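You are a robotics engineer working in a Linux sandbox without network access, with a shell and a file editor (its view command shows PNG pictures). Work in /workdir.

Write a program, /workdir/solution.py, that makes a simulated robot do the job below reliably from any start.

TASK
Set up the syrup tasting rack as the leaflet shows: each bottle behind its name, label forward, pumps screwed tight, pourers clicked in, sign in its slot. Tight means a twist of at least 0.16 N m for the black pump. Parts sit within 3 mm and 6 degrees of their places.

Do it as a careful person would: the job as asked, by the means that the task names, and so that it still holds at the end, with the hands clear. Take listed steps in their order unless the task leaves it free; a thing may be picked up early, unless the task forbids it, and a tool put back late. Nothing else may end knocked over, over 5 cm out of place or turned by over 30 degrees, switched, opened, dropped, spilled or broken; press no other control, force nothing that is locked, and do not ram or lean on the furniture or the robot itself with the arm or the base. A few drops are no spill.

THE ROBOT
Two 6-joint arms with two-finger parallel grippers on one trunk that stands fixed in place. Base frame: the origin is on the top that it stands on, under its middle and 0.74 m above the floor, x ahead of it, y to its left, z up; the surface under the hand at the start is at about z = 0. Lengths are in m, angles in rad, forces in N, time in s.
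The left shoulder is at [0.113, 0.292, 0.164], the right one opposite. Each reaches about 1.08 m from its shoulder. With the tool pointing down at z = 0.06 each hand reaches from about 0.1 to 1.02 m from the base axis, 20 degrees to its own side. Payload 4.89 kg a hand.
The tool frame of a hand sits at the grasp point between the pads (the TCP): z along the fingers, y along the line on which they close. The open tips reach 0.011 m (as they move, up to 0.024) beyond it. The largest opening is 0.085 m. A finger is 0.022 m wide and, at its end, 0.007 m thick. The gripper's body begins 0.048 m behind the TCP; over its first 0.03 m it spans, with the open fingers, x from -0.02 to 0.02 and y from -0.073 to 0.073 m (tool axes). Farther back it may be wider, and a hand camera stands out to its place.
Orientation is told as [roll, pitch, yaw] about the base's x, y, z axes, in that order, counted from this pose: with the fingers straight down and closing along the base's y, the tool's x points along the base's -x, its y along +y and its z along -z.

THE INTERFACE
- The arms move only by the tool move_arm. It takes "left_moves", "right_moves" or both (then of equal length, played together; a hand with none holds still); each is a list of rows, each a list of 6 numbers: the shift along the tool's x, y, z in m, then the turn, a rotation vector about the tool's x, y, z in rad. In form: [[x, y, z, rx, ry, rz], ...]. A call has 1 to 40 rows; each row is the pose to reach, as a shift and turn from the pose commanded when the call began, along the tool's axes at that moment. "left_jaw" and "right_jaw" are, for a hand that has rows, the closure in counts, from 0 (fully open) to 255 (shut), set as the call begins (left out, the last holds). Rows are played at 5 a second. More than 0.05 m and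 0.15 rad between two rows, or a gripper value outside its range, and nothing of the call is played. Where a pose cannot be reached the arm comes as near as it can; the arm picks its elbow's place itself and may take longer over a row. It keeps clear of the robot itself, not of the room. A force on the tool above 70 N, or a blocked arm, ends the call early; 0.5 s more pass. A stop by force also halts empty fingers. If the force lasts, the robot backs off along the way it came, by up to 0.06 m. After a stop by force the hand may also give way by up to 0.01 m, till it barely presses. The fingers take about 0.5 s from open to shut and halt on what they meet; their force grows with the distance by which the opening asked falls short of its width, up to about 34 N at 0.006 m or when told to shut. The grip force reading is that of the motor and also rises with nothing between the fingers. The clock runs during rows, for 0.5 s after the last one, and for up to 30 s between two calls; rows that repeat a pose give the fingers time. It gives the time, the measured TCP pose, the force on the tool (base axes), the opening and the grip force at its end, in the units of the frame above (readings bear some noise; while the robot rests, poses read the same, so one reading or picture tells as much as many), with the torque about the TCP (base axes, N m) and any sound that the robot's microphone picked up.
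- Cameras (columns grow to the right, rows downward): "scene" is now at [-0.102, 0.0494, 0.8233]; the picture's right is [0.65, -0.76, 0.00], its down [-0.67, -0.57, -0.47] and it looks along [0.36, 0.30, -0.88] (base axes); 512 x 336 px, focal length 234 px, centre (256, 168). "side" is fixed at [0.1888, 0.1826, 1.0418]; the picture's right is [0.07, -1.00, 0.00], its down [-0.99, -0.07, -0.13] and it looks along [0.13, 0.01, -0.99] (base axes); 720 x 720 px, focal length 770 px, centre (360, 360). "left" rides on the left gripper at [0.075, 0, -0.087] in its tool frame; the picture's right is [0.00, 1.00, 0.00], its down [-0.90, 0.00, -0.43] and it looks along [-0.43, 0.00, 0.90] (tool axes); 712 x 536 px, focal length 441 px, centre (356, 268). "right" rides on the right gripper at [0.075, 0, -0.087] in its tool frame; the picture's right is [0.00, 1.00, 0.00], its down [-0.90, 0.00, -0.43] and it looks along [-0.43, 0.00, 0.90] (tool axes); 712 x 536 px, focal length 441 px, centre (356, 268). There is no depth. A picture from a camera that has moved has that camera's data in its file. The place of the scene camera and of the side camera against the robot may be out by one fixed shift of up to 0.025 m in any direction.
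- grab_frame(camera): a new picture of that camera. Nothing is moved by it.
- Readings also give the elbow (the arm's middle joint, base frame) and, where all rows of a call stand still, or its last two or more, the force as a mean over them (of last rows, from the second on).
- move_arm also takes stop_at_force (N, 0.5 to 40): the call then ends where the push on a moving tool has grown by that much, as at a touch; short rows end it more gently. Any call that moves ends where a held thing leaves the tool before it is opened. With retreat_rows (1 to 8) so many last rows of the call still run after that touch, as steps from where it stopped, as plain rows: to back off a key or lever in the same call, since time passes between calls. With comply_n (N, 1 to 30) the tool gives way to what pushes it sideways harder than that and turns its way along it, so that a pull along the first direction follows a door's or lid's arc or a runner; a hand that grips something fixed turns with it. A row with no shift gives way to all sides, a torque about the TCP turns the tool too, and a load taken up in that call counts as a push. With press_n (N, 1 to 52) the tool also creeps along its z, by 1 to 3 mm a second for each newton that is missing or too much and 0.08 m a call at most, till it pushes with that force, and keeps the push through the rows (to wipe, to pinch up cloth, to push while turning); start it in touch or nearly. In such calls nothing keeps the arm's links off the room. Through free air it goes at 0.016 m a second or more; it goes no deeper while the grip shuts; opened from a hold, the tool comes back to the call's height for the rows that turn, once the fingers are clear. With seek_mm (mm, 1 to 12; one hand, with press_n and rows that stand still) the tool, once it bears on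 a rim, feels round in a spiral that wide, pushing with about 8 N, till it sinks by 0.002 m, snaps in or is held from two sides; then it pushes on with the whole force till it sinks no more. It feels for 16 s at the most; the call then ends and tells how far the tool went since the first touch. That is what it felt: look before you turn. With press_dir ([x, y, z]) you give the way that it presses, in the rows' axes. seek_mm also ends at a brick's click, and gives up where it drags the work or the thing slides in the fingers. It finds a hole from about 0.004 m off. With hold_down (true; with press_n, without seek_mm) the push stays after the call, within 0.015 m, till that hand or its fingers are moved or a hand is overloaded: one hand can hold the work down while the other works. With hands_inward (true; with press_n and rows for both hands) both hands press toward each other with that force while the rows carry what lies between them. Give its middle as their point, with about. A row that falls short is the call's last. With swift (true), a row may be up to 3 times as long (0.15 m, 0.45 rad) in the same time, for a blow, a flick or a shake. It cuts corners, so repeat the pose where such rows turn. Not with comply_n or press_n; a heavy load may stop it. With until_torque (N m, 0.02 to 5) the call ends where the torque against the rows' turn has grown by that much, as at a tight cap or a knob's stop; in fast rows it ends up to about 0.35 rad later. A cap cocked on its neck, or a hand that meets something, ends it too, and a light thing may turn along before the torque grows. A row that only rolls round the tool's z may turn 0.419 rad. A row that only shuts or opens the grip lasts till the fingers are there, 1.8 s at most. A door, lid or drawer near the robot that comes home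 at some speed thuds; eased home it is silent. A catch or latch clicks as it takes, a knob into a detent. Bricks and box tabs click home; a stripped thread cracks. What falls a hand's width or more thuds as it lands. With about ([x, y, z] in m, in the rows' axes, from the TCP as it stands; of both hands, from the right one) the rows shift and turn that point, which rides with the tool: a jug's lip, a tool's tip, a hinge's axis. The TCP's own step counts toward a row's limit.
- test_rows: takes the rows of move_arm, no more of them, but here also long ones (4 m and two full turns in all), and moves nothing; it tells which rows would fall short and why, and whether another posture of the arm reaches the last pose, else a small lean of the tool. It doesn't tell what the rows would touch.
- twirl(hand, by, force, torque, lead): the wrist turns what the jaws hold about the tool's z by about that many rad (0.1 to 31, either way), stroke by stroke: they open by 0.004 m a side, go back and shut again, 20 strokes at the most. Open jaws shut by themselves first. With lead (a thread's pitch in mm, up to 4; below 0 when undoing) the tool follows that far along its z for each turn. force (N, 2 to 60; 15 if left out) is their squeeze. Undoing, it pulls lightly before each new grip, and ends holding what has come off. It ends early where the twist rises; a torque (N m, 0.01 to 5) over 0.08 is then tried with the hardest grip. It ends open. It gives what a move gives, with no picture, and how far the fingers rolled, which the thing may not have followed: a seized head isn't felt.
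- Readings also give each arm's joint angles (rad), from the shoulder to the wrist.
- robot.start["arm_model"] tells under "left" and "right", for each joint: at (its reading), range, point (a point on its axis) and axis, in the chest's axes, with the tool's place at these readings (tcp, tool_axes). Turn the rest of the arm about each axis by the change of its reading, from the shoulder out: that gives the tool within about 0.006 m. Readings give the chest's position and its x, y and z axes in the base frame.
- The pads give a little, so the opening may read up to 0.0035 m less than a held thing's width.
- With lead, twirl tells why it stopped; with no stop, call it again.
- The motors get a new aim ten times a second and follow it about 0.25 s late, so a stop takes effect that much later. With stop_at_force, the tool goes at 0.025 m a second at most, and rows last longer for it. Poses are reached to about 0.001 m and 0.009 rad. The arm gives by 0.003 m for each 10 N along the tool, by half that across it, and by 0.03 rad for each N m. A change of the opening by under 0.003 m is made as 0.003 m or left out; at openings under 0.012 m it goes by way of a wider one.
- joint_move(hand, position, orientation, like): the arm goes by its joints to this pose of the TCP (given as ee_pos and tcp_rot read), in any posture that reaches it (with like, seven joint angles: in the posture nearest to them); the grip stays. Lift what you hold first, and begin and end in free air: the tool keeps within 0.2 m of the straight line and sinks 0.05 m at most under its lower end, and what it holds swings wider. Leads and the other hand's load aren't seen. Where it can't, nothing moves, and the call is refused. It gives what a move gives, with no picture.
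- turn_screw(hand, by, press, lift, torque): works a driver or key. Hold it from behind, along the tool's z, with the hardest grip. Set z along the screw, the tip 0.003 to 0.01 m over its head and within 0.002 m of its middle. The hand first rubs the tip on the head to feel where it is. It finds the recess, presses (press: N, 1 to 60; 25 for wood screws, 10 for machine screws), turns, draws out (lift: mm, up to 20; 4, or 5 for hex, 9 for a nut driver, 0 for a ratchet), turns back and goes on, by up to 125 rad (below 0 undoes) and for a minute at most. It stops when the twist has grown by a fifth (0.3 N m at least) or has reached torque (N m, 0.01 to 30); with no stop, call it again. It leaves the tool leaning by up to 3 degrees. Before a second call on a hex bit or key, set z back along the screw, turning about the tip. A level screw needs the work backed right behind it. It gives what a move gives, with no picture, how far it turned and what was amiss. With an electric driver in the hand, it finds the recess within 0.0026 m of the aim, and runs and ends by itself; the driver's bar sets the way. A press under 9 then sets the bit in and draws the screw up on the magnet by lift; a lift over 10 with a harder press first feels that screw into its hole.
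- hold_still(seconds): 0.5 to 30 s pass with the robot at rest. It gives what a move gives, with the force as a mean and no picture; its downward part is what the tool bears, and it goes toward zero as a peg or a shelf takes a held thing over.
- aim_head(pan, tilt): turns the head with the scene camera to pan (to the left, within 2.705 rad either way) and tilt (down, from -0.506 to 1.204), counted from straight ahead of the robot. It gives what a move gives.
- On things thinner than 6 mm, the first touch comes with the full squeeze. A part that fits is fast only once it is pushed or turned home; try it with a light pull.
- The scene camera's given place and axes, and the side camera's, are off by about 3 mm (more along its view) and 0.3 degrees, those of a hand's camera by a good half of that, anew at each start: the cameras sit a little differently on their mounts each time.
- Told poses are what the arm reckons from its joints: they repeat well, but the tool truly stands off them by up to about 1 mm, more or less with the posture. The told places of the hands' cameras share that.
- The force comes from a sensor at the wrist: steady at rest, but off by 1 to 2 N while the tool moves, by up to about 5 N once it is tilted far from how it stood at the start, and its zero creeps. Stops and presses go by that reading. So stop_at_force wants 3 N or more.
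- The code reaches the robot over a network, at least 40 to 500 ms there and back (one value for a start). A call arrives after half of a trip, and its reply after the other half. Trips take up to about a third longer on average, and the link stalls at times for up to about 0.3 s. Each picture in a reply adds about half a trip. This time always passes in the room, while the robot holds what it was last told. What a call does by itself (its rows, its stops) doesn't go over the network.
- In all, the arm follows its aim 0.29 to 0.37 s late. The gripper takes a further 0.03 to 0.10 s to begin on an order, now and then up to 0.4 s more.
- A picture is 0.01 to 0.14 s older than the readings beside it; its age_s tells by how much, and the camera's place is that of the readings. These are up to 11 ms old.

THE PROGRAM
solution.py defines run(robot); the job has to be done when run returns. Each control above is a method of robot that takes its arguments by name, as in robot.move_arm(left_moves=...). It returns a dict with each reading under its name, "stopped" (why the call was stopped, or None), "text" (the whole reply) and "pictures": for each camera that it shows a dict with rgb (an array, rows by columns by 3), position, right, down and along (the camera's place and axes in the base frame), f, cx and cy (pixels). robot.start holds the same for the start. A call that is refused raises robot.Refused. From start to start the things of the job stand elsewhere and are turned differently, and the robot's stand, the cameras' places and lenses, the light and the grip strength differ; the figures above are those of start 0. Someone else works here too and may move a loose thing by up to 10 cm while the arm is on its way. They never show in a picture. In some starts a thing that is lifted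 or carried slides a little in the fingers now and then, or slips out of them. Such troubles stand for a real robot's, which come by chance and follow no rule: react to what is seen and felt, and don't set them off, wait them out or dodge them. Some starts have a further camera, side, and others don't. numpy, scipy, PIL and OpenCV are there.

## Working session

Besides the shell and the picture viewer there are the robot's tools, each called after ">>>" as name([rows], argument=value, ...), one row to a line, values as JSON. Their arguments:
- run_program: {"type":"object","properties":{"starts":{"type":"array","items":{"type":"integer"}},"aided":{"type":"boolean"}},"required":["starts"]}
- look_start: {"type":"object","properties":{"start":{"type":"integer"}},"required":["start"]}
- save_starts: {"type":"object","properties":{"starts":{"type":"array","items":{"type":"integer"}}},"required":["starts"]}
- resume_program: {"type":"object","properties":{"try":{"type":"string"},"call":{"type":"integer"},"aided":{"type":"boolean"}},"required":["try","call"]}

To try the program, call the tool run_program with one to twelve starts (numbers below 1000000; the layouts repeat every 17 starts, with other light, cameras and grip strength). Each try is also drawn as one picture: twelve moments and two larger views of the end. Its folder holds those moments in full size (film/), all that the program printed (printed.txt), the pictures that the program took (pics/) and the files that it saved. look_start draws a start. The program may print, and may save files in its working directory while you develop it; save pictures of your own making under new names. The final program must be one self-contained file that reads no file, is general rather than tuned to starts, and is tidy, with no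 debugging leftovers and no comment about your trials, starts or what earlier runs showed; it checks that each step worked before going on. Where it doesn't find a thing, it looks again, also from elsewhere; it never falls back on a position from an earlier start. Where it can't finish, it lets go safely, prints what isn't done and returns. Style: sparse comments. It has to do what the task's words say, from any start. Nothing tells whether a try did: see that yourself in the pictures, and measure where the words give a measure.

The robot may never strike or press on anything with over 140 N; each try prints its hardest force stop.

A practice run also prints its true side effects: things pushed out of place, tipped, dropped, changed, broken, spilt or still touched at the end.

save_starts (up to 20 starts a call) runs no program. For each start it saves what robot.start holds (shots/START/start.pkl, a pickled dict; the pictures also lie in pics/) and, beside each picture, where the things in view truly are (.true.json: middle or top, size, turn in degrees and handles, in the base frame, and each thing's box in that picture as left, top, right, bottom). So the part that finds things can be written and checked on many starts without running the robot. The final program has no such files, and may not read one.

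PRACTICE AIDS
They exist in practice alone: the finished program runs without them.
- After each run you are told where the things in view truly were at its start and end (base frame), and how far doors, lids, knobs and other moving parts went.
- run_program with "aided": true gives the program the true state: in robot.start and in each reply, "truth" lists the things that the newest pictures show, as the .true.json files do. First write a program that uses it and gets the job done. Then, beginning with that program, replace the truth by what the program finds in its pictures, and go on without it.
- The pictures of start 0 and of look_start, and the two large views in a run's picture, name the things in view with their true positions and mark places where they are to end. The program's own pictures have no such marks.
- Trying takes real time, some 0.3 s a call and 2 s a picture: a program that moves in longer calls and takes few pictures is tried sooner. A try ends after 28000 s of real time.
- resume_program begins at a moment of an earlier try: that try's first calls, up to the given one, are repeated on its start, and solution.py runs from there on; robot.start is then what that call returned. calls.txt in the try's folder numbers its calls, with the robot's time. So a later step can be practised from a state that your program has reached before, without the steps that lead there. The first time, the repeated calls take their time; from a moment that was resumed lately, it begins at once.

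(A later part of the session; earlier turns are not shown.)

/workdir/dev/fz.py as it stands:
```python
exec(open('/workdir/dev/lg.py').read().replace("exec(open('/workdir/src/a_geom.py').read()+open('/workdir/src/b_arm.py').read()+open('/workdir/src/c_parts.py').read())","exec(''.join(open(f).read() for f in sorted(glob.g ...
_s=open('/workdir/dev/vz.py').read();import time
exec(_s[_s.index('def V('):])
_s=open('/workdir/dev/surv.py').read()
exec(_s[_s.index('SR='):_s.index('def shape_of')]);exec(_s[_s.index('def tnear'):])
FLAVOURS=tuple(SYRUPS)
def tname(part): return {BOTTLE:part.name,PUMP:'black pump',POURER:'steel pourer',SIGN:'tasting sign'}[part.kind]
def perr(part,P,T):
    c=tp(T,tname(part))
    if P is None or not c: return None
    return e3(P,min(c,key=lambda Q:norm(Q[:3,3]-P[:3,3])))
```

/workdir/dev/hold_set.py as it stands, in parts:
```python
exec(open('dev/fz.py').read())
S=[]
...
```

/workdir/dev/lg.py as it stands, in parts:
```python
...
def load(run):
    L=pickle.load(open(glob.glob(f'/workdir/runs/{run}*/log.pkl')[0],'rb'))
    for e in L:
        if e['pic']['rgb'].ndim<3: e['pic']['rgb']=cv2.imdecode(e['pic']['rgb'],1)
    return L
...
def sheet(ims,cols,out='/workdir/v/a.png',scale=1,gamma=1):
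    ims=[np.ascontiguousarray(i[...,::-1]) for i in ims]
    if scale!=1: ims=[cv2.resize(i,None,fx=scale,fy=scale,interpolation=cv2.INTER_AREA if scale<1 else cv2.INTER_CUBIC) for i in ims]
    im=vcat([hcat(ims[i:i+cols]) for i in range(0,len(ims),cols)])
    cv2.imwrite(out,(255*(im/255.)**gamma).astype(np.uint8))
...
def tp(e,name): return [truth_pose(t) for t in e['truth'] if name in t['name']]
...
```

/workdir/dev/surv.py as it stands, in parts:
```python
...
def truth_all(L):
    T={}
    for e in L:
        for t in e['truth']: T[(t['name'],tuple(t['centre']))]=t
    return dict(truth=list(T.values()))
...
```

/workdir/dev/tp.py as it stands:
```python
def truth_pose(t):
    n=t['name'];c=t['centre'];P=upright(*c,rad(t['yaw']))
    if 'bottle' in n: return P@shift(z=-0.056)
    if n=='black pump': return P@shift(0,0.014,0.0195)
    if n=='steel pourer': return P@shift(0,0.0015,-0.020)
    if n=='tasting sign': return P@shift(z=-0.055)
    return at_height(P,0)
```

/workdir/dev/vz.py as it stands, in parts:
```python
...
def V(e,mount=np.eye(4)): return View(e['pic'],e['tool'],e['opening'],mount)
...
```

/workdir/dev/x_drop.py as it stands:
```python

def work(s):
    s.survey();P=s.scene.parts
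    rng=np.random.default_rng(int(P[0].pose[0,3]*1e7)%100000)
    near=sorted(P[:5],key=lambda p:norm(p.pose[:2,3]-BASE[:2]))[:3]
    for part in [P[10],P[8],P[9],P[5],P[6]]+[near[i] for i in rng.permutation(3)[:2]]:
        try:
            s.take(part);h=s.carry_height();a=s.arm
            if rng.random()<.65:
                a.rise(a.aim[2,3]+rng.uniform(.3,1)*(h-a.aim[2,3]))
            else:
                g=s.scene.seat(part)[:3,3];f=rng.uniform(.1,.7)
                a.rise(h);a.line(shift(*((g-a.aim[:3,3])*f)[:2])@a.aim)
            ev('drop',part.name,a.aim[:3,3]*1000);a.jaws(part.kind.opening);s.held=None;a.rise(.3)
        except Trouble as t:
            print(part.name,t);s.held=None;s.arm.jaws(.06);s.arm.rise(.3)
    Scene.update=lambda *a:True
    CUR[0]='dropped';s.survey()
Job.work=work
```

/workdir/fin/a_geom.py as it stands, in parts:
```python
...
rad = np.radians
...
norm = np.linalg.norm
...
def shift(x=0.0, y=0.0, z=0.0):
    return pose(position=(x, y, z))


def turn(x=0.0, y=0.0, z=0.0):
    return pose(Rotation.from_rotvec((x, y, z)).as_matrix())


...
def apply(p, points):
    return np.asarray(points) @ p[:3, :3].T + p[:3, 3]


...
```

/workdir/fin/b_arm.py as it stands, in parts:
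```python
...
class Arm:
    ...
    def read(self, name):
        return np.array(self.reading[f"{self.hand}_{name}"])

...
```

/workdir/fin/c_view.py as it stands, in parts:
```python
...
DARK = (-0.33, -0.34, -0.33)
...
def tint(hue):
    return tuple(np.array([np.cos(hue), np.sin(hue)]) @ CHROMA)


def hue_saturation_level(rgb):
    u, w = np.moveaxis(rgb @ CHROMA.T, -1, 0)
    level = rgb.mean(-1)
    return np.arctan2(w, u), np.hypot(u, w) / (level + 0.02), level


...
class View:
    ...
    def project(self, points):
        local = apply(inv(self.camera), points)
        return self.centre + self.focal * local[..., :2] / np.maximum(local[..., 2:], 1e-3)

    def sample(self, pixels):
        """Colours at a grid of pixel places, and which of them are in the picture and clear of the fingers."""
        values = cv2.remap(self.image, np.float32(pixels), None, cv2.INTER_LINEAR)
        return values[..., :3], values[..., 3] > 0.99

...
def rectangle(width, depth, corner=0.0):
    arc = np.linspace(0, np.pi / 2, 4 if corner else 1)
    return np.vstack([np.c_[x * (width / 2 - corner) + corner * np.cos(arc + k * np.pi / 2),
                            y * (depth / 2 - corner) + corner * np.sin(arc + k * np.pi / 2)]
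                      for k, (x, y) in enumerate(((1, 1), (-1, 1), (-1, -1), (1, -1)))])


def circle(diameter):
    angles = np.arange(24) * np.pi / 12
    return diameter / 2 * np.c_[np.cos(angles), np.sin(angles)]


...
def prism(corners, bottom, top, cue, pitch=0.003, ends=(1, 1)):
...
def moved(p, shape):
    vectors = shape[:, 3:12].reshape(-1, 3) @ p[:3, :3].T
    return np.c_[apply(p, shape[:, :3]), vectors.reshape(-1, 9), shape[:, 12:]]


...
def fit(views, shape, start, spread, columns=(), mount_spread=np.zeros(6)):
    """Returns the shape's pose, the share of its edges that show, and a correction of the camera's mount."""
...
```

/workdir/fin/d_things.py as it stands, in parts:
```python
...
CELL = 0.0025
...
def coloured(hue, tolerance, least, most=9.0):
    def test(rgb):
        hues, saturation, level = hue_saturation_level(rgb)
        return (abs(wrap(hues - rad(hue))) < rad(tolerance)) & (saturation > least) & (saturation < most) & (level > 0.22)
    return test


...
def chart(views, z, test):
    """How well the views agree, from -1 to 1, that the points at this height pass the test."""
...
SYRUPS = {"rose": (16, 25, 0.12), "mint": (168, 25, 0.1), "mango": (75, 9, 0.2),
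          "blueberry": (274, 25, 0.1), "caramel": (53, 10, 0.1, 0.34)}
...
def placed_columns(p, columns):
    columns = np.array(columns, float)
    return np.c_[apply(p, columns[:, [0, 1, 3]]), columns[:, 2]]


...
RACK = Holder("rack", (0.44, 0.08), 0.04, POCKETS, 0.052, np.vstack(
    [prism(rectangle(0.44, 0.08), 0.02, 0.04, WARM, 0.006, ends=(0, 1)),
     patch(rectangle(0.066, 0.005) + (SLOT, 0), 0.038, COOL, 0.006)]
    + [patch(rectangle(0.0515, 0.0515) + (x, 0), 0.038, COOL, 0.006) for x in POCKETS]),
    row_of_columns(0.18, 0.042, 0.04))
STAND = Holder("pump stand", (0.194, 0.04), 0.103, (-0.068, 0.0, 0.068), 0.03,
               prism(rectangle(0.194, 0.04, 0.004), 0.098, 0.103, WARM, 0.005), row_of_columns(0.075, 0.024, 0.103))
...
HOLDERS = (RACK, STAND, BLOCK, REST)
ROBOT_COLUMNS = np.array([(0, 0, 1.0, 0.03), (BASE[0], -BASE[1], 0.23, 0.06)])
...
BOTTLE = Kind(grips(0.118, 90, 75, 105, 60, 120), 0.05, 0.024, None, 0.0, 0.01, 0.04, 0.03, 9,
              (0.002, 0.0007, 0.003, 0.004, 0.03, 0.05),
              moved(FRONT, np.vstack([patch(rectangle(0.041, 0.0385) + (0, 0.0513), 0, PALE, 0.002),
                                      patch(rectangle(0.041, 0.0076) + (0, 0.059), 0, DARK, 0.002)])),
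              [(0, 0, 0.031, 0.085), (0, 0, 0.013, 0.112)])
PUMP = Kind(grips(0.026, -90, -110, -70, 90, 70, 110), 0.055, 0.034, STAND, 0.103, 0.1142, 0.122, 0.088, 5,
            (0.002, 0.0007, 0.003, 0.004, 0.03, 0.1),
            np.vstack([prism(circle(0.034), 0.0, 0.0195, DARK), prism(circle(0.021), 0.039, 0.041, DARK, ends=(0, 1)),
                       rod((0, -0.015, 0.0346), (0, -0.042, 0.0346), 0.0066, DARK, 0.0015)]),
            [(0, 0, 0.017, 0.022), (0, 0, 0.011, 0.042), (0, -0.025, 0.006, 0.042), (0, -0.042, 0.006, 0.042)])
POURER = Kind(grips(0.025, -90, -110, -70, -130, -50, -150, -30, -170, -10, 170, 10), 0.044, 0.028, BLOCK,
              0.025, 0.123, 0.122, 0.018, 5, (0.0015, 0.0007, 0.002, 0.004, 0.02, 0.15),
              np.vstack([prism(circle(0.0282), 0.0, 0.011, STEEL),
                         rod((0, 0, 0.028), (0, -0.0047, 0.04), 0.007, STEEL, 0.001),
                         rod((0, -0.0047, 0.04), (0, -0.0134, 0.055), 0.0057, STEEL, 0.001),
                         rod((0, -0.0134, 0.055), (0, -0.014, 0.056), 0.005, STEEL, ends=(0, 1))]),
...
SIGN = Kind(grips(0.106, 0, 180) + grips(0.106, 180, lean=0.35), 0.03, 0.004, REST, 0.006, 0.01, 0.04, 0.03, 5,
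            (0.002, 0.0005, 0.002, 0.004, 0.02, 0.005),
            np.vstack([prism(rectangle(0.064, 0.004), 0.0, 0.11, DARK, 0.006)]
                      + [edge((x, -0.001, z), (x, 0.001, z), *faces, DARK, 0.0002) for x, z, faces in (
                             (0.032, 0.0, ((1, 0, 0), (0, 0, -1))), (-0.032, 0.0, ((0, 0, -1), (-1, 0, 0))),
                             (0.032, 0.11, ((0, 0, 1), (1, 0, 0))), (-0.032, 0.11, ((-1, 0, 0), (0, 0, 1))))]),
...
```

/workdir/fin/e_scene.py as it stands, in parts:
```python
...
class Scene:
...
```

>>> run_program(starts=[121,122,123,124,125,126,127,128], aided=true)

```text
start 121: the program ran to its end; ended at 255 s after 137 calls; force stops 0; side effects: none; picture: runs/025_start121/film.png
truly, at the start (base frame, m): tasting rack middle [0.211, 0.207, 0.02], turned -136.0 degrees; rose sample bottle middle [0.413, 0.25, 0.056], turned -127.0 degrees; mint sample bottle middle [0.463, 0.146, 0.056], turned -122.0 degrees; mango sample bottle middle [0.377, 0.183, 0.056], turned -127.0 degrees; blueberry sample bottle middle [0.464, 0.372, 0.056], turned -88.0 degrees; caramel sample bottle middle [0.522, 0.08, 0.056], turned -141.0 degrees; tasting sign middle [0.169, 0.01, 0.061], turned -134.0 degrees; black pump middle [0.387, 0.045, 0.084], turned 32.0 degrees; black pump middle [0.329, 0.008, 0.084], turned 32.0 degrees; black pump middle [0.272, -0.028, 0.084], turned 32.0 degrees; steel pourer middle [0.277, 0.15, 0.045], turned -128.0 degrees; steel pourer middle [0.236, 0.098, 0.045], turned -128.0 degrees; pump stand middle [0.322, 0.02, 0.052], turned -58.0 degrees; pourer block middle [0.258, 0.124, 0.013], turned -128.0 degrees; leaflet middle [0.664, 0.015, 0.133], turned -135.0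 degrees; sign rest middle [0.169, 0.01, 0.013], turned -134.0 degrees
truly, at the end (base frame, m): tasting rack middle [0.211, 0.207, 0.02], turned -136.0 degrees; rose sample bottle middle [0.413, 0.25, 0.056], turned -127.0 degrees; mint sample bottle middle [0.463, 0.146, 0.056], turned -123.0 degrees; mango sample bottle middle [0.377, 0.183, 0.056], turned -127.0 degrees; blueberry sample bottle middle [0.464, 0.372, 0.056], turned -88.0 degrees; caramel sample bottle middle [0.521, 0.08, 0.056], turned -143.0 degrees; tasting sign middle [0.21, 0.046, 0.05], turned -128.0 degrees; black pump middle [0.387, 0.045, 0.084], turned 32.0 degrees; black pump middle [0.383, -0.174, 0.013], turned -138.0 degrees; black pump middle [0.269, -0.024, 0.09], turned 34.0 degrees; steel pourer middle [0.237, 0.172, 0.054], turned -127.0 degrees; steel pourer middle [0.236, 0.099, 0.045], turned -126.0 degrees; pump stand middle [0.322, 0.02, 0.052], turned -58.0 degrees; pourer block middle [0.258, 0.124, 0.013], turned -128.0 degrees; sign rest middle [0.169, 0.009, 0.013], turned -136.0 degrees; leaflet middle [0.664, 0.015, 0.133], turned -135.0 degrees
mint pourer the hand met something
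Not done: rose, mint, mango, blueberry, caramel, rose pump, mango pump, caramel pump, mint pourer, blueberry pourer, sign
t 254.5 calls 137 pics 27 failed lowers 0

start 122: the program ran to its end; ended at 259 s after 143 calls; force stops 0; side effects: none; picture: runs/025_start122/film.png
truly, at the start (base frame, m): tasting rack middle [0.2, 0.259, 0.02], turned -132.0 degrees; rose sample bottle middle [0.42, 0.262, 0.056], turned -152.0 degrees; mint sample bottle middle [0.475, 0.137, 0.056], turned 107.0 degrees; mango sample bottle middle [0.347, 0.225, 0.056], turned -130.0 degrees; blueberry sample bottle middle [0.471, 0.347, 0.056], turned -141.0 degrees; caramel sample bottle middle [0.561, 0.268, 0.056], turned -138.0 degrees; tasting sign middle [0.171, 0.009, 0.061], turned -148.0 degrees; black pump middle [0.413, 0.061, 0.084], turned 42.0 degrees; black pump middle [0.362, 0.016, 0.084], turned 42.0 degrees; black pump middle [0.311, -0.029, 0.084], turned 42.0 degrees; steel pourer middle [0.28, 0.14, 0.045], turned -131.0 degrees; steel pourer middle [0.237, 0.091, 0.045], turned -131.0 degrees; leaflet middle [0.614, 0.005, 0.133], turned -143.0 degrees; pump stand middle [0.353, 0.027, 0.052], turned -48.0 degrees; pourer block middle [0.26, 0.115, 0.013], turned -131.0 degrees; sign rest middle [0.171, 0.009, 0.013], turned -148.0 degrees
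truly, at the end (base frame, m): tasting rack middle [0.2, 0.259, 0.02], turned -132.0 degrees; rose sample bottle middle [0.383, 0.233, 0.06], turned -123.0 degrees; mint sample bottle middle [0.475, 0.138, 0.056], turned 108.0 degrees; mango sample bottle middle [0.327, 0.206, 0.056], turned -151.0 degrees; blueberry sample bottle middle [0.471, 0.347, 0.056], turned -141.0 degrees; caramel sample bottle middle [0.561, 0.268, 0.056], turned -138.0 degrees; tasting sign middle [0.237, 0.05, 0.036], turned 32.0 degrees; black pump middle [0.414, 0.061, 0.084], turned 43.0 degrees; black pump middle [0.371, 0.071, 0.073], turned 136.0 degrees; black pump middle [0.307, 0.144, 0.012], turned 44.0 degrees; steel pourer middle [0.354, 0.166, 0.013], turned 92.0 degrees; steel pourer middle [0.237, 0.091, 0.045], turned -131.0 degrees; pump stand middle [0.353, 0.027, 0.052], turned -48.0 degrees; pourer block middle [0.26, 0.115, 0.013], turned -131.0 degrees; sign rest middle [0.171, 0.009, 0.013], turned -148.0 degrees; leaflet middle [0.614, 0.005, 0.133], turned -143.0 degrees
Not done: rose, mint, mango, blueberry, caramel, rose pump, mango pump, caramel pump, mint pourer, blueberry pourer, sign
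t 258.1 calls 143 pics 27 failed lowers 0

start 123: the program ran to its end; ended at 225 s after 136 calls; force stops 0; side effects: none; picture: runs/025_start123/film.png
truly, at the start (base frame, m): tasting rack middle [0.179, 0.306, 0.02], turned -141.0 degrees; rose sample bottle middle [0.395, 0.309, 0.056], turned -123.0 degrees; mint sample bottle middle [0.424, 0.195, 0.056], turned -131.0 degrees; mango sample bottle middle [0.348, 0.228, 0.056], turned -152.0 degrees; blueberry sample bottle middle [0.426, 0.394, 0.056], turned -107.0 degrees; caramel sample bottle middle [0.493, 0.142, 0.056], turned -151.0 degrees; tasting sign middle [0.113, 0.044, 0.061], turned -146.0 degrees; black pump middle [0.39, 0.04, 0.084], turned 15.0 degrees; black pump middle [0.324, 0.022, 0.084], turned 15.0 degrees; black pump middle [0.258, 0.005, 0.084], turned 15.0 degrees; steel pourer middle [0.234, 0.202, 0.045], turned -127.0 degrees; steel pourer middle [0.194, 0.149, 0.045], turned -127.0 degrees; leaflet middle [0.629, 0.053, 0.133], turned -136.0 degrees; pump stand middle [0.321, 0.036, 0.052], turned -75.0 degrees; pourer block middle [0.215, 0.175, 0.013], turned -127.0 degrees
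truly, at the end (base frame, m): tasting rack middle [0.179, 0.306, 0.02], turned -141.0 degrees; rose sample bottle middle [0.395, 0.309, 0.056], turned -123.0 degrees; mint sample bottle middle [0.424, 0.195, 0.056], turned -131.0 degrees; mango sample bottle middle [0.348, 0.227, 0.056], turned -152.0 degrees; blueberry sample bottle middle [0.426, 0.394, 0.056], turned -107.0 degrees; caramel sample bottle middle [0.492, 0.142, 0.056], turned -150.0 degrees; tasting sign middle [0.089, 0.087, 0.055], turned -145.0 degrees; black pump middle [0.39, 0.04, 0.084], turned 15.0 degrees; black pump middle [0.354, -0.308, 0.013], turned -176.0 degrees; black pump middle [0.334, 0.072, 0.072], turned 14.0 degrees; steel pourer middle [0.231, 0.204, 0.045], turned -115.0 degrees; steel pourer middle [0.073, 0.238, 0.035], turned -145.0 degrees; pump stand middle [0.321, 0.036, 0.052], turned -75.0 degrees; pourer block middle [0.214, 0.176, 0.013], turned -125.0 degrees; sign rest middle [0.113, 0.045, 0.013], turned -145.0 degrees; leaflet middle [0.629, 0.053, 0.133], turned -136.0 degrees
Not done: rose, mint, mango, blueberry, caramel, rose pump, mango pump, caramel pump, mint pourer, blueberry pourer, sign
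t 224.3 calls 136 pics 26 failed lowers 0

start 124: the program ran to its end; ended at 221 s after 137 calls; force stops 0; side effects: none; picture: runs/025_start124/film.png
truly, at the start (base frame, m): tasting rack middle [0.194, 0.216, 0.02], turned -131.0 degrees; rose sample bottle middle [0.371, 0.194, 0.056], turned 142.0 degrees; mint sample bottle middle [0.412, 0.082, 0.056], turned -141.0 degrees; mango sample bottle middle [0.28, 0.152, 0.056], turned -145.0 degrees; blueberry sample bottle middle [0.436, 0.313, 0.056], turned -141.0 degrees; caramel sample bottle middle [0.468, 0.155, 0.056], turned -157.0 degrees; tasting sign middle [0.117, -0.061, 0.061], turned -126.0 degrees; black pump middle [0.34, 0.026, 0.084], turned 45.0 degrees; black pump middle [0.292, -0.022, 0.084], turned 45.0 degrees; black pump middle [0.244, -0.07, 0.084], turned 45.0 degrees; steel pourer middle [0.229, 0.078, 0.045], turned -135.0 degrees; steel pourer middle [0.182, 0.032, 0.045], turned -135.0 degrees; leaflet middle [0.561, -0.017, 0.133], turned -136.0 degrees; pump stand middle [0.282, -0.012, 0.052], turned -45.0 degrees
truly, at the end (base frame, m): tasting rack middle [0.194, 0.216, 0.02], turned -131.0 degrees; rose sample bottle middle [0.387, 0.27, 0.025], turned 177.0 degrees; mint sample bottle middle [0.408, 0.067, 0.025], turned -153.0 degrees; mango sample bottle middle [0.28, 0.152, 0.056], turned -145.0 degrees; blueberry sample bottle middle [0.438, 0.314, 0.056], turned -143.0 degrees; caramel sample bottle middle [0.468, 0.155, 0.056], turned -157.0 degrees; tasting sign middle [0.116, -0.062, 0.061], turned -127.0 degrees; black pump middle [0.339, 0.026, 0.084], turned 45.0 degrees; black pump middle [0.292, -0.021, 0.084],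 turned 46.0 degrees; black pump middle [0.398, 0.145, 0.015], turned -98.0 degrees; steel pourer middle [0.23, 0.078, 0.045], turned -149.0 degrees; steel pourer middle [0.189, 0.134, 0.032], turned -178.0 degrees; pump stand middle [0.282, -0.012, 0.052], turned -45.0 degrees; pourer block middle [0.208, 0.054, 0.013], turned -135.0 degrees; leaflet middle [0.561, -0.017, 0.133], turned -136.0 degrees; sign rest middle [0.116, -0.061, 0.013], turned -127.0 degrees
Not done: rose, mint, mango, blueberry, caramel, rose pump, mango pump, caramel pump, mint pourer, blueberry pourer, sign
t 220.4 calls 137 pics 26 failed lowers 0

start 125: the program ran to its end; ended at 224 s after 135 calls; force stops 0; side effects: none; picture: runs/025_start125/film.png
truly, at the start (base frame, m): tasting rack middle [0.192, 0.228, 0.02], turned -122.0 degrees; rose sample bottle middle [0.415, 0.255, 0.056], turned -126.0 degrees; mint sample bottle middle [0.446, 0.13, 0.056], turned -162.0 degrees; mango sample bottle middle [0.361, 0.188, 0.056], turned -138.0 degrees; blueberry sample bottle middle [0.509, 0.357, 0.056], turned -150.0 degrees; caramel sample bottle middle [0.517, 0.246, 0.056], turned -132.0 degrees; tasting sign middle [0.174, 0.001, 0.061], turned -135.0 degrees; black pump middle [0.382, -0.008, 0.084], turned 36.0 degrees; black pump middle [0.327, -0.048, 0.084], turned 36.0 degrees; black pump middle [0.271, -0.088, 0.084], turned 36.0 degrees; steel pourer middle [0.297, 0.128, 0.045], turned -129.0 degrees; steel pourer middle [0.256, 0.077, 0.045], turned -129.0 degrees; pump stand middle [0.318, -0.037, 0.052], turned -54.0 degrees; leaflet middle [0.621, -0.001, 0.133], turned -135.0 degrees; pourer block middle [0.278, 0.101, 0.013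], turned -129.0 degrees; sign rest middle [0.174, 0.001, 0.013], turned -135.0 degrees
truly, at the end (base frame, m): tasting rack middle [0.192, 0.228, 0.02], turned -122.0 degrees; rose sample bottle middle [0.412, 0.251, 0.056], turned -126.0 degrees; mint sample bottle middle [0.446, 0.13, 0.056], turned -162.0 degrees; mango sample bottle middle [0.36, 0.189, 0.056], turned -137.0 degrees; blueberry sample bottle middle [0.509, 0.357, 0.056], turned -150.0 degrees; caramel sample bottle middle [0.517, 0.246, 0.056], turned -132.0 degrees; tasting sign middle [0.174, -0.001, 0.061], turned -135.0 degrees; black pump middle [0.382, -0.008, 0.084], turned 36.0 degrees; black pump middle [0.34, 0.017, 0.074], turned 36.0 degrees; black pump middle [0.287, -0.311, 0.013], turned -172.0 degrees; steel pourer middle [0.299, 0.127, 0.045], turned -130.0 degrees; steel pourer middle [0.232, 0.03, 0.014], turned -106.0 degrees; pump stand middle [0.318, -0.037, 0.052], turned -54.0 degrees; pourer block middle [0.279, 0.1, 0.013], turned -130.0 degrees; sign rest middle [0.173, -0.001, 0.013], turned -135.0 degrees; leaflet middle [0.621, -0.001, 0.133], turned -135.0 degrees
Not done: rose, mint, mango, blueberry, caramel, rose pump, mango pump, caramel pump, mint pourer, blueberry pourer, sign
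t 223.5 calls 135 pics 26 failed lowers 0

start 126: the program ran to its end; ended at 233 s after 134 calls; force stops 0; side effects: none; picture: runs/025_start126/film.png
truly, at the start (base frame, m): tasting rack middle [0.197, 0.287, 0.02], turned -130.0 degrees; rose sample bottle middle [0.389, 0.277, 0.056], turned -137.0 degrees; mint sample bottle middle [0.452, 0.197, 0.056], turned -139.0 degrees; mango sample bottle middle [0.304, 0.242, 0.056], turned -126.0 degrees; blueberry sample bottle middle [0.444, 0.36, 0.056], turned -140.0 degrees; caramel sample bottle middle [0.513, 0.288, 0.056], turned -129.0 degrees; tasting sign middle [0.182, 0.002, 0.061], turned -149.0 degrees; black pump middle [0.371, 0.134, 0.084], turned 83.0 degrees; black pump middle [0.362, 0.066, 0.084], turned 83.0 degrees; black pump middle [0.354, -0.001, 0.084], turned 83.0 degrees; steel pourer middle [0.245, 0.188, 0.045], turned -139.0 degrees; steel pourer middle [0.196, 0.144, 0.045], turned -139.0 degrees; leaflet middle [0.621, 0.054, 0.133], turned -135.0 degrees; pump stand middle [0.348, 0.068, 0.052], turned -7.0 degrees; pourer block middle [0.222, 0.165, 0.013], turned -139.0 degrees; sign rest middle [0.182, 0.002, 0.013], turned -149.0 degrees
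truly, at the end (base frame, m): tasting rack middle [0.197, 0.287, 0.02], turned -130.0 degrees; rose sample bottle middle [0.383, 0.272, 0.056], turned -140.0 degrees; mint sample bottle middle [0.453, 0.115, 0.025], turned 143.0 degrees; mango sample bottle middle [0.304, 0.242, 0.056], turned -126.0 degrees; blueberry sample bottle middle [0.444, 0.36, 0.056], turned -140.0 degrees; caramel sample bottle middle [0.513, 0.288, 0.056], turned -129.0 degrees; tasting sign middle [0.101, -0.046, 0.032], turned 121.0 degrees; black pump middle [0.371, 0.133, 0.084], turned 83.0 degrees; black pump middle [0.543, 0.196, 0.013], turned -50.0 degrees; black pump middle [0.353, -0.002, 0.084], turned 84.0 degrees; steel pourer middle [0.245, 0.188, 0.045], turned -149.0 degrees; steel pourer middle [0.289, 0.203, 0.015], turned -134.0 degrees; pump stand middle [0.348, 0.068, 0.052], turned -7.0 degrees; pourer block middle [0.221, 0.164, 0.013], turned -139.0 degrees; sign rest middle [0.183, 0.002, 0.013], turned -149.0 degrees; leaflet middle [0.622, 0.054, 0.133], turned -135.0 degrees
Not done: rose, mint, mango, blueberry, caramel, rose pump, mango pump, caramel pump, mint pourer, blueberry pourer, sign
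t 232.2 calls 134 pics 26 failed lowers 0

start 127: the program ran to its end; ended at 217 s after 143 calls; force stops 0; side effects: none; picture: runs/025_start127/film.png
truly, at the start (base frame, m): tasting rack middle [0.18, 0.242, 0.02], turned -133.0 degrees; rose sample bottle middle [0.397, 0.294, 0.056], turned -136.0 degrees; mint sample bottle middle [0.451, 0.168, 0.056], turned -134.0 degrees; mango sample bottle middle [0.364, 0.224, 0.056], turned -127.0 degrees; blueberry sample bottle middle [0.463, 0.418, 0.056], turned -152.0 degrees; caramel sample bottle middle [0.483, 0.271, 0.056], turned 92.0 degrees; tasting sign middle [0.135, 0.022, 0.061], turned -111.0 degrees; black pump middle [0.4, 0.094, 0.084], turned 45.0 degrees; black pump middle [0.351, 0.046, 0.084], turned 45.0 degrees; black pump middle [0.303, -0.002, 0.084], turned 45.0 degrees; steel pourer middle [0.253, 0.19, 0.045], turned -126.0 degrees; steel pourer middle [0.214, 0.137, 0.045], turned -126.0 degrees; pump stand middle [0.341, 0.056, 0.052], turned -45.0 degrees; leaflet middle [0.621, 0.1, 0.133], turned -133.0 degrees; pourer block middle [0.235, 0.162, 0.013], turned -126.0 degrees; sign rest middle [0.135, 0.022, 0.013], turned -111.0 degrees
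truly, at the end (base frame, m): tasting rack middle [0.18, 0.242, 0.02], turned -133.0 degrees; rose sample bottle middle [0.331, 0.35, 0.096], turned -136.0 degrees; mint sample bottle middle [0.452, 0.171, 0.056], turned -134.0 degrees; mango sample bottle middle [0.364, 0.224, 0.056], turned -127.0 degrees; blueberry sample bottle middle [0.463, 0.418, 0.056], turned -152.0 degrees; caramel sample bottle middle [0.483, 0.271, 0.056], turned 92.0 degrees; tasting sign middle [0.106, -0.046, 0.036], turned 69.0 degrees; black pump middle [0.4, 0.094, 0.084], turned 45.0 degrees; black pump middle [0.351, 0.046, 0.084], turned 46.0 degrees; black pump middle [0.479, -0.1, 0.013], turned -120.0 degrees; steel pourer middle [0.249, 0.189, 0.045], turned -122.0 degrees; steel pourer middle [0.211, 0.137, 0.045], turned -117.0 degrees; pump stand middle [0.341, 0.056, 0.052], turned -45.0 degrees; pourer block middle [0.232, 0.162, 0.013], turned -127.0 degrees; sign rest middle [0.134, 0.023, 0.013], turned -113.0 degrees; leaflet middle [0.621, 0.1, 0.133], turned -133.0 degrees
mint stopped in row 4 (right hand): the held thing left the tool; the commanded pose is now the measured one
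Not done: rose, mint, mango, blueberry, caramel, rose pump, mango pump, caramel pump, mint pourer, blueberry pourer, sign
t 216.6 calls 143 pics 28 failed lowers 0

start 128: the program ran to its end; ended at 211 s after 136 calls; force stops 0; side effects: none; picture: runs/025_start128/film.png
truly, at the start (base frame, m): tasting rack middle [0.218, 0.285, 0.02], turned -148.0 degrees; rose sample bottle middle [0.432, 0.271, 0.056], turned -135.0 degrees; mint sample bottle middle [0.423, 0.101, 0.056], turned 165.0 degrees; mango sample bottle middle [0.358, 0.188, 0.056], turned -135.0 degrees; blueberry sample bottle middle [0.48, 0.336, 0.056], turned -124.0 degrees; caramel sample bottle middle [0.515, 0.162, 0.056], turned -126.0 degrees; tasting sign middle [0.19, 0.043, 0.061], turned -129.0 degrees; black pump middle [0.293, 0.008, 0.084], turned 54.0 degrees; black pump middle [0.254, -0.048, 0.084], turned 54.0 degrees; black pump middle [0.214, -0.103, 0.084], turned 54.0 degrees; steel pourer middle [0.297, 0.152, 0.045], turned -134.0 degrees; steel pourer middle [0.251, 0.105, 0.045], turned -134.0 degrees; leaflet middle [0.605, -0.001, 0.133], turned -125.0 degrees; pourer block middle [0.275, 0.127, 0.013], turned -134.0 degrees; pump stand middle [0.242, -0.039, 0.052], turned -36.0 degrees; sign rest middle [0.19, 0.043, 0.013], turned -129.0 degrees
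truly, at the end (base frame, m): tasting rack middle [0.218, 0.285, 0.02], turned -148.0 degrees; rose sample bottle middle [0.432, 0.271, 0.056], turned -135.0 degrees; mint sample bottle middle [0.287, 0.241, 0.044], turned 77.0 degrees; mango sample bottle middle [0.359, 0.186, 0.056], turned -137.0 degrees; blueberry sample bottle middle [0.48, 0.336, 0.056], turned -124.0 degrees; caramel sample bottle middle [0.515, 0.162, 0.056], turned -126.0 degrees; tasting sign middle [0.201, 0.05, 0.05], turned -145.0 degrees; black pump middle [0.293, 0.008, 0.084], turned 54.0 degrees; black pump middle [0.548, -0.211, 0.016], turned -125.0 degrees; black pump middle [0.214, -0.103, 0.084], turned 55.0 degrees; steel pourer middle [0.236, 0.144, 0.015], turned 120.0 degrees; steel pourer middle [0.315, 0.197, 0.015], turned -72.0 degrees; pourer block middle [0.274, 0.108, 0.013], turned -145.0 degrees; pump stand middle [0.242, -0.039, 0.052], turned -36.0 degrees; sign rest middle [0.191, 0.04, 0.013], turned -138.0 degrees; leaflet middle [0.605, -0.001, 0.133], turned -125.0 degrees
Not done: rose, mint, mango, blueberry, caramel, rose pump, mango pump, caramel pump, mint pourer, blueberry pourer, sign
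t 210.7 calls 136 pics 26 failed lowers 0
```

```bash
cd /workdir; cat > dev/drop_set.py <<'E'
exec(open('dev/fz.py').read())
ims=[];k=0
for d in sorted(glob.glob('runs/025_*')):
    L=[e for e in load(d[5:]) if e['part']=='dropped']
    for t in truth_all(L)['truth']:
        n=t['name']
        if not(('bottle' in n or n in('black pump','steel pourer','tasting sign')) and (t['tilt']>2 or ('bottle' in n and t['centre'][2]>.057))): continue
        c=[]
        for e in L:
            if not any(u['centre']==t['centre'] for u in e['truth']): continue
            v=V(e,e['mount']);uv=v.project(np.array(t['centre']));ok=v.sample((uv+np.array([[-25,0],[25,0],[0,0],[0,25],[0,-25]]))[None])[1].mean()
            w=v.camera[:3,3]-t['centre'];c.append((-ok+.5*norm(w[:2]),uv,e,ok))
        c.sort(key=lambda x:x[0]);_,uv,e,_=c[0]
        im=np.pad(e['pic']['rgb'],((150,150),(150,150),(0,0)));x,y=uv.astype(int)+150
        im=cv2.resize(im[y-70:y+70,x-70:x+70],None,fx=1.5,fy=1.5,interpolation=cv2.INTER_CUBIC);im=(255*(im/255.)**.7).astype(np.uint8)
        cv2.putText(im,'%s %s t%d z%d n%d'%(d[-3:],n.split()[0 if 'bottle' in n else 1],t['tilt'],t['centre'][2]*1000,sum(x[3]>.9 for x in c)),(2,12),0,.45,(255,0,0),1);ims.append((n[-4:],im))
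ims.sort(key=lambda x:x[0]);sheet([i for _,i in ims],8)
E
python dev/drop_set.py
```

```text
Traceback (most recent call last):
  File "/workdir/dev/drop_set.py", line 15, in <module>
    im=cv2.resize(im[y-70:y+70,x-70:x+70],None,fx=1.5,fy=1.5,interpolation=cv2.INTER_CUBIC);im=(255*(im/255.)**.7).astype(np.uint8)
cv2.error: OpenCV(4.12.0) /io/opencv/modules/imgproc/src/resize.cpp:4208: error: (-215:Assertion failed) !ssize.empty() in function 'resize'
```

View /workdir/v/a.png

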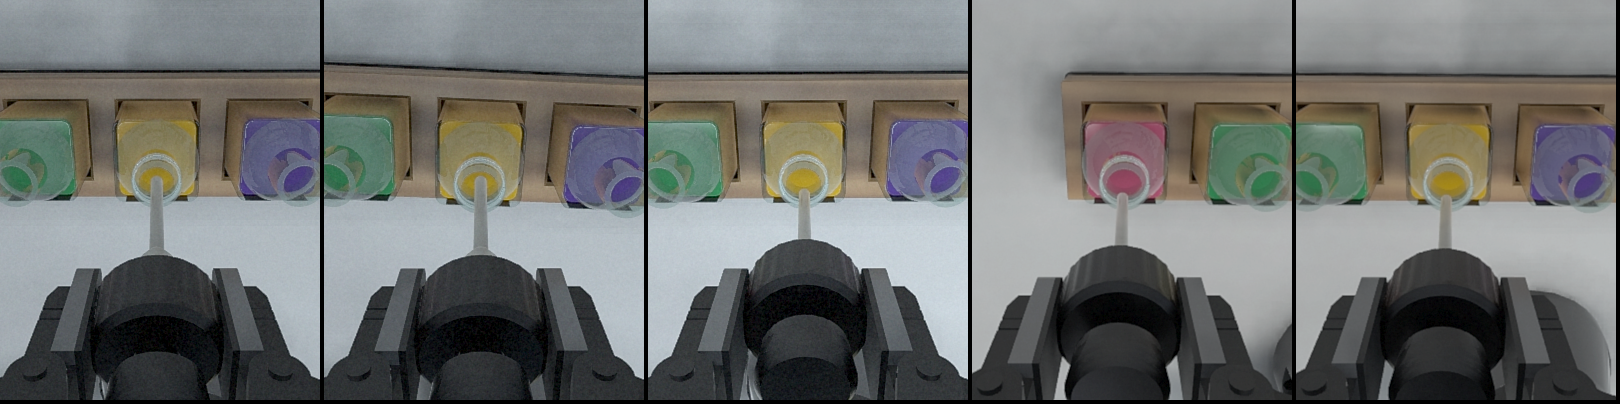

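```bash
cd /workdir && sed -i 's/x,y=uv.astype(int)+150/x,y=np.clip(uv,-50,(760,580)).astype(int)+150/' dev/drop_set.py && python dev/drop_set.py
```

```text
(no output)
```

View /workdir/v/a.png

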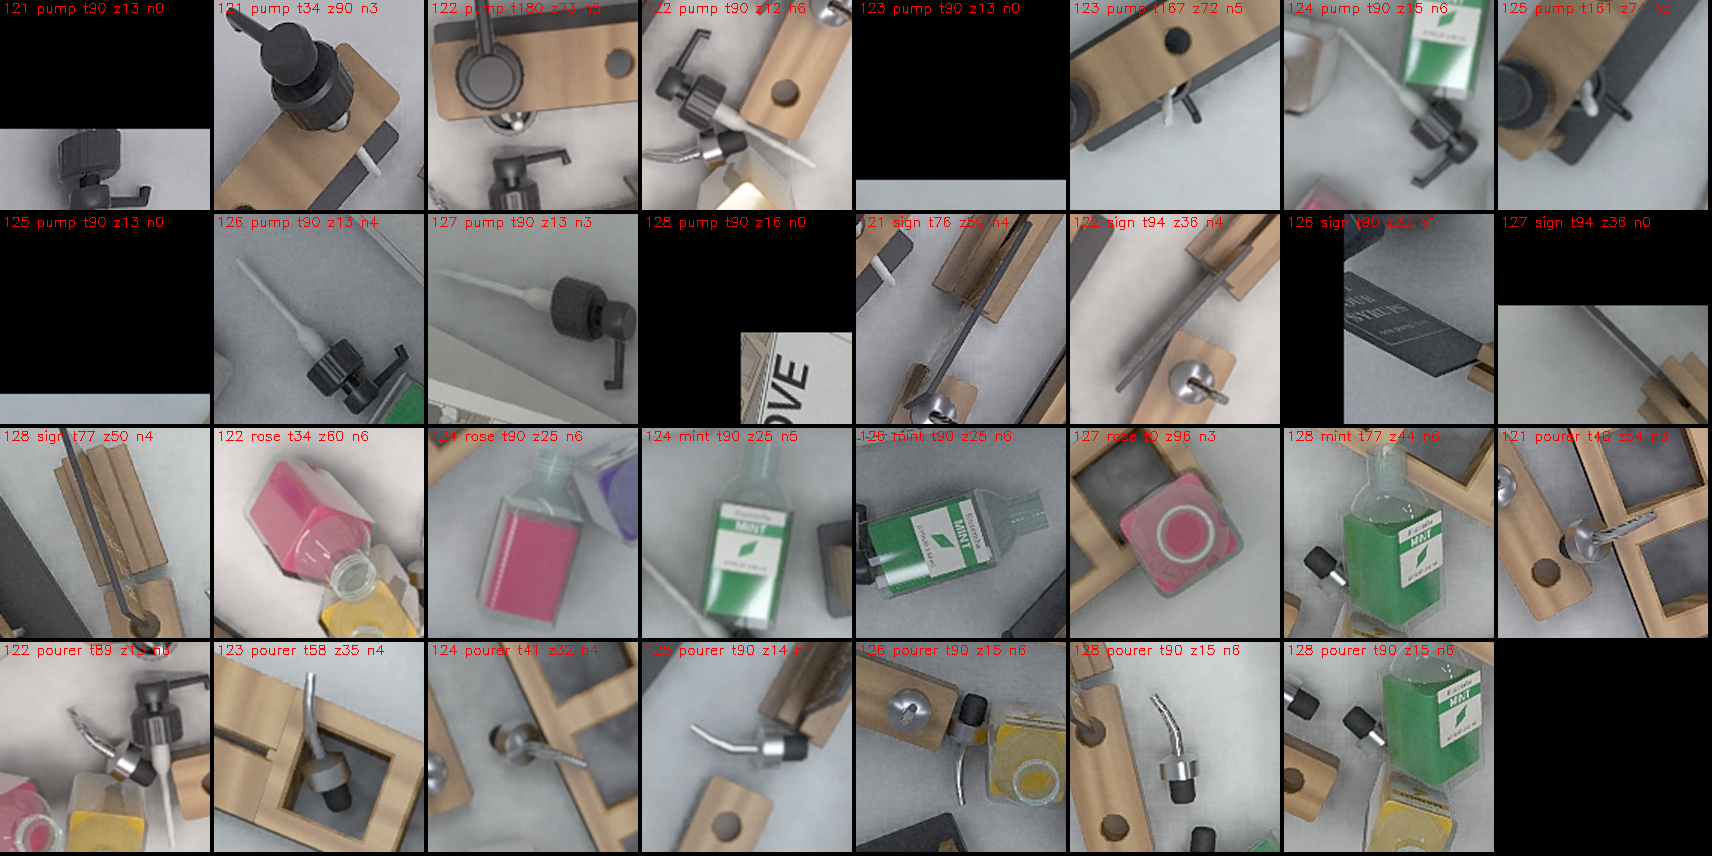

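```bash
cd /workdir && cat > /tmp/a.py <<'E'
exec(open('dev/fz.py').read())
ims=[]
for r in ('025_start122','025_start128','025_start126'):
    L=[e for e in load(r) if e['part']=='dropped'];views=[V(e,e['mount']) for e in L]
    for z in (.012,.035,.06):
        c=chart(views,z,is_black)[10:290,50:290]
        ims.append(np.repeat(((c[::-1,::-1].T[::1]+1)*127).astype(np.uint8)[...,None],3,2))
sheet(ims,3,scale=1.7)
E
python /tmp/a.py
```

```text
(no output)
```

View /workdir/v/a.png

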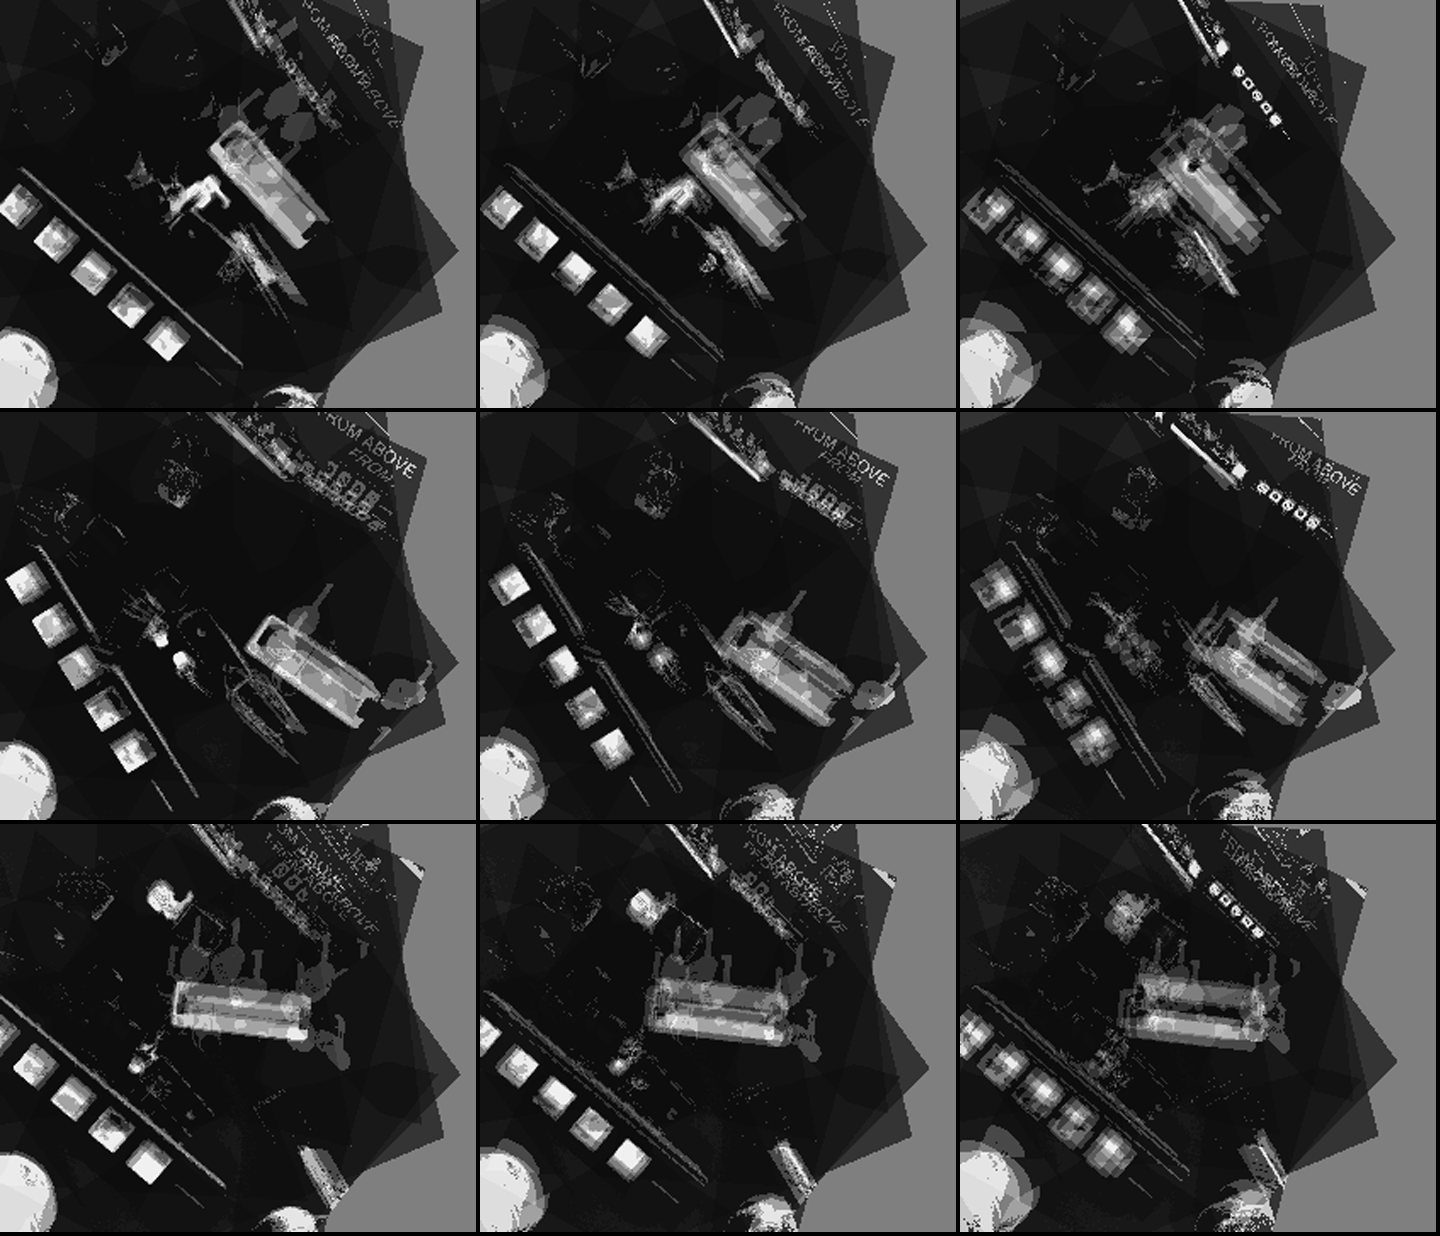

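```bash
cd /workdir && cat > dev/fall.py <<'E'
exec(open('dev/fz.py').read())
from scipy import ndimage
TABLE = np.stack(np.meshgrid(np.arange(-0.1, 0.8, CELL), np.arange(-0.4, 0.65, CELL)), -1)
def is_dark(limit):
    def test(rgb):
        _, saturation, level = hue_saturation_level(rgb)
        return (level < limit) & (saturation < 0.25)
    return test
LEVELS = np.arange(0.0025, 0.125, 0.005)
TUMBLES = [turn(z=rad(yaw)) @ turn(y=rad(tilt)) @ turn(z=rad(roll))
           for tilt in (90, 60, 30, 0) for yaw in range(0, 360, 20 if tilt else 360) for roll in range(0, 360, 45)]
def tumbled(views, size, test, columns):
    """Poses in which a box of this size best fills the blobs that pass the test, likeliest first."""
    votes = np.stack([chart(views, z, test) for z in LEVELS], -1)
    step, corner, size = np.array([CELL, CELL, 0.005]), np.r_[TABLE[0, 0], LEVELS[0]], np.array(size)
    votes = votes.transpose(1, 0, 2)
    rng = np.random.default_rng(0)
    points = rng.uniform(-0.5, 0.5, (2000, 3)) * (size + 0.02)
    body, shell = rng.uniform(-0.5, 0.5, (60, 3)) * size, points[(abs(points) > size / 2 + 0.002).any(1)][:90]
    peaks = ndimage.gaussian_filter(votes, max(size.min() / 4, 0.002) / step)
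    columns = list(columns)
    for _ in range(3):
        for column in columns:
            peaks[(norm(TABLE - column[:2], axis=2) < column[3] + 0.008).T] = -9
        peak = corner + step * np.unravel_index(np.argmax(peaks), peaks.shape)
        places = peak + rng.uniform(-0.4, 0.4, (300, 3)) * size.max()
        found = []
        for p in TUMBLES:
            cells = ((places[:, None] + apply(p, np.r_[body, shell]) - corner) / step).round().astype(int)
            values = votes[tuple(np.moveaxis(np.clip(cells, 0, np.array(votes.shape) - 1), 2, 0))]
            score = values[:, :60].mean(1) - values[:, 60:].mean(1)
            found.append((score.max(), shift(*places[np.argmax(score)]) @ p))
        found.sort(key=lambda item: -item[0])
        yield peak,found
        columns.append((*peak, size.max() / 2))
def spec(part):
    if part.kind is BOTTLE:
        c=tint(rad(SYRUPS[part.name][0]))
        return (0.045,0.045,0.064),0.037,coloured(*SYRUPS[part.name]),np.vstack([prism(rectangle(0.0453,0.0453,0.0042),0.005,0.0687,c,0.004),prism(circle(.024),.094,.112,(-1,0,0),0.002,ends=(0,1))])
    if part.kind is PUMP: return (.032,.032,.04),.018,is_dark(.42),np.vstack([PUMP.shape,prism(circle(.021),.03,.041,DARK,ends=(0,0))])
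    if part.kind is POURER: return (.018,.018,.018),-.009,is_dark(.42),np.vstack([POURER.shape,prism(circle(.0185),-.018,-.001,DARK,0.002,ends=(1,0))])
    return (.064,.004,.11),.055,is_dark(.55),SIGN.shape
def cases():
    for r in [os.path.basename(d) for d in sorted(glob.glob('runs/025_*'))]+['023_start114','023_start115']:
        L=load(r);L=[e for e in L if e['part']=='dropped'] if r[:3]=='025' else L[-13:-7]
        T=truth_all(L);views=[V(e,e['mount']) for e in L];sc=Scene()
        for h,n in zip(HOLDERS,('rack','pump stand','block','rest')):
            if tp(T,n): sc.holders[h]=tp(T,n)[0]
        odd=[]
        for t in T['truth']:
            c=[p for p in sc.parts if tname(p) in t['name'] and p.pose is None and p not in [o[0] for o in odd]]
            if not c: continue
            if t['tilt']>2 or ('bottle' in t['name'] and t['centre'][2]>.07): odd.append((c[0],t))
            else: c[0].pose=truth_pose(t)
        yield r,views,sc,odd,L
OFF={BOTTLE:(0,0,.056),PUMP:(0,-.014,-.0195),POURER:(0,-.0015,.02),SIGN:(0,0,.055)}
E
cat > /tmp/a.py <<'E'
exec(open('dev/fall.py').read())
out=[]
for r,views,sc,odd,L in cases():
    for part,t in odd:
        if part.kind not in (BOTTLE,SIGN): continue
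        size,zc,test,shape=spec(part);t0=time.time()
        bars=np.vstack([ROBOT_COLUMNS]+([] if part.kind is BOTTLE else [placed_columns(sc.holders[h],h.columns)+(0,0,0,.012) for h in (RACK,STAND)]))
        res=[]
        for k,(peak,found) in enumerate(tumbled(views,size,test,bars)):
            for j,(s,p) in enumerate(found[:16]):
                q,share,_=fit(views,moved(shift(z=-zc),shape),p,(.004,)*3+(.15,)*3,sc.columns(part))
                q=q@shift(z=-zc);res.append((share,k,j,s,norm(apply(q,OFF[part.kind])-t['centre'])*1000,np.degrees(np.arccos(q[2,2])),q))
        res.sort(key=lambda x:-x[0]);b=res[0];w=[x for x in res if x[4]>8]
        print(r,part.name,'tilt',t['tilt'],'share %.2f cand %d rank %d score %.2f err %.1f tilt %.0f'%b[:6],'best wrong %.2f'%(w[0][0] if w else 0),'%.0fs'%(time.time()-t0),flush=True)
E
python /tmp/a.py
```

```text
025_start121 sign tilt 76 share 0.52 cand 0 rank 3 score 0.43 err 52.7 tilt 26 best wrong 0.52 9s
025_start122 rose tilt 34 share 0.52 cand 0 rank 13 score 0.86 err 3.2 tilt 31 best wrong 0.44 11s
025_start122 sign tilt 94 share 0.51 cand 1 rank 10 score 0.53 err 19.1 tilt 95 best wrong 0.51 9s
025_start124 rose tilt 90 share 0.70 cand 0 rank 8 score 0.98 err 0.7 tilt 90 best wrong 0.48 11s
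025_start124 mint tilt 90 share 0.45 cand 0 rank 10 score 0.85 err 37.5 tilt 92 best wrong 0.45 8s
025_start126 mint tilt 90 share 0.61 cand 1 rank 10 score 0.77 err 1.1 tilt 89 best wrong 0.46 10s
025_start126 sign tilt 90 share 0.51 cand 2 rank 9 score 0.56 err 14.7 tilt 36 best wrong 0.51 9s
025_start127 rose tilt 0 share 0.39 cand 2 rank 7 score 0.12 err 488.1 tilt 77 best wrong 0.39 10s
025_start127 sign tilt 94 share 0.58 cand 1 rank 1 score 0.41 err 382.9 tilt 93 best wrong 0.58 9s
025_start128 mint tilt 77 share 0.56 cand 1 rank 5 score 0.83 err 1.6 tilt 77 best wrong 0.38 11s
025_start128 sign tilt 77 share 0.48 cand 0 rank 5 score 0.53 err 143.6 tilt 47 best wrong 0.48 8s
023_start114 blueberry tilt 90 share 0.57 cand 0 rank 4 score 0.90 err 3.0 tilt 87 best wrong 0.37 11s
023_start115 blueberry tilt 90 share 0.39 cand 2 rank 11 score 0.42 err 472.2 tilt 52 best wrong 0.39 10s
```

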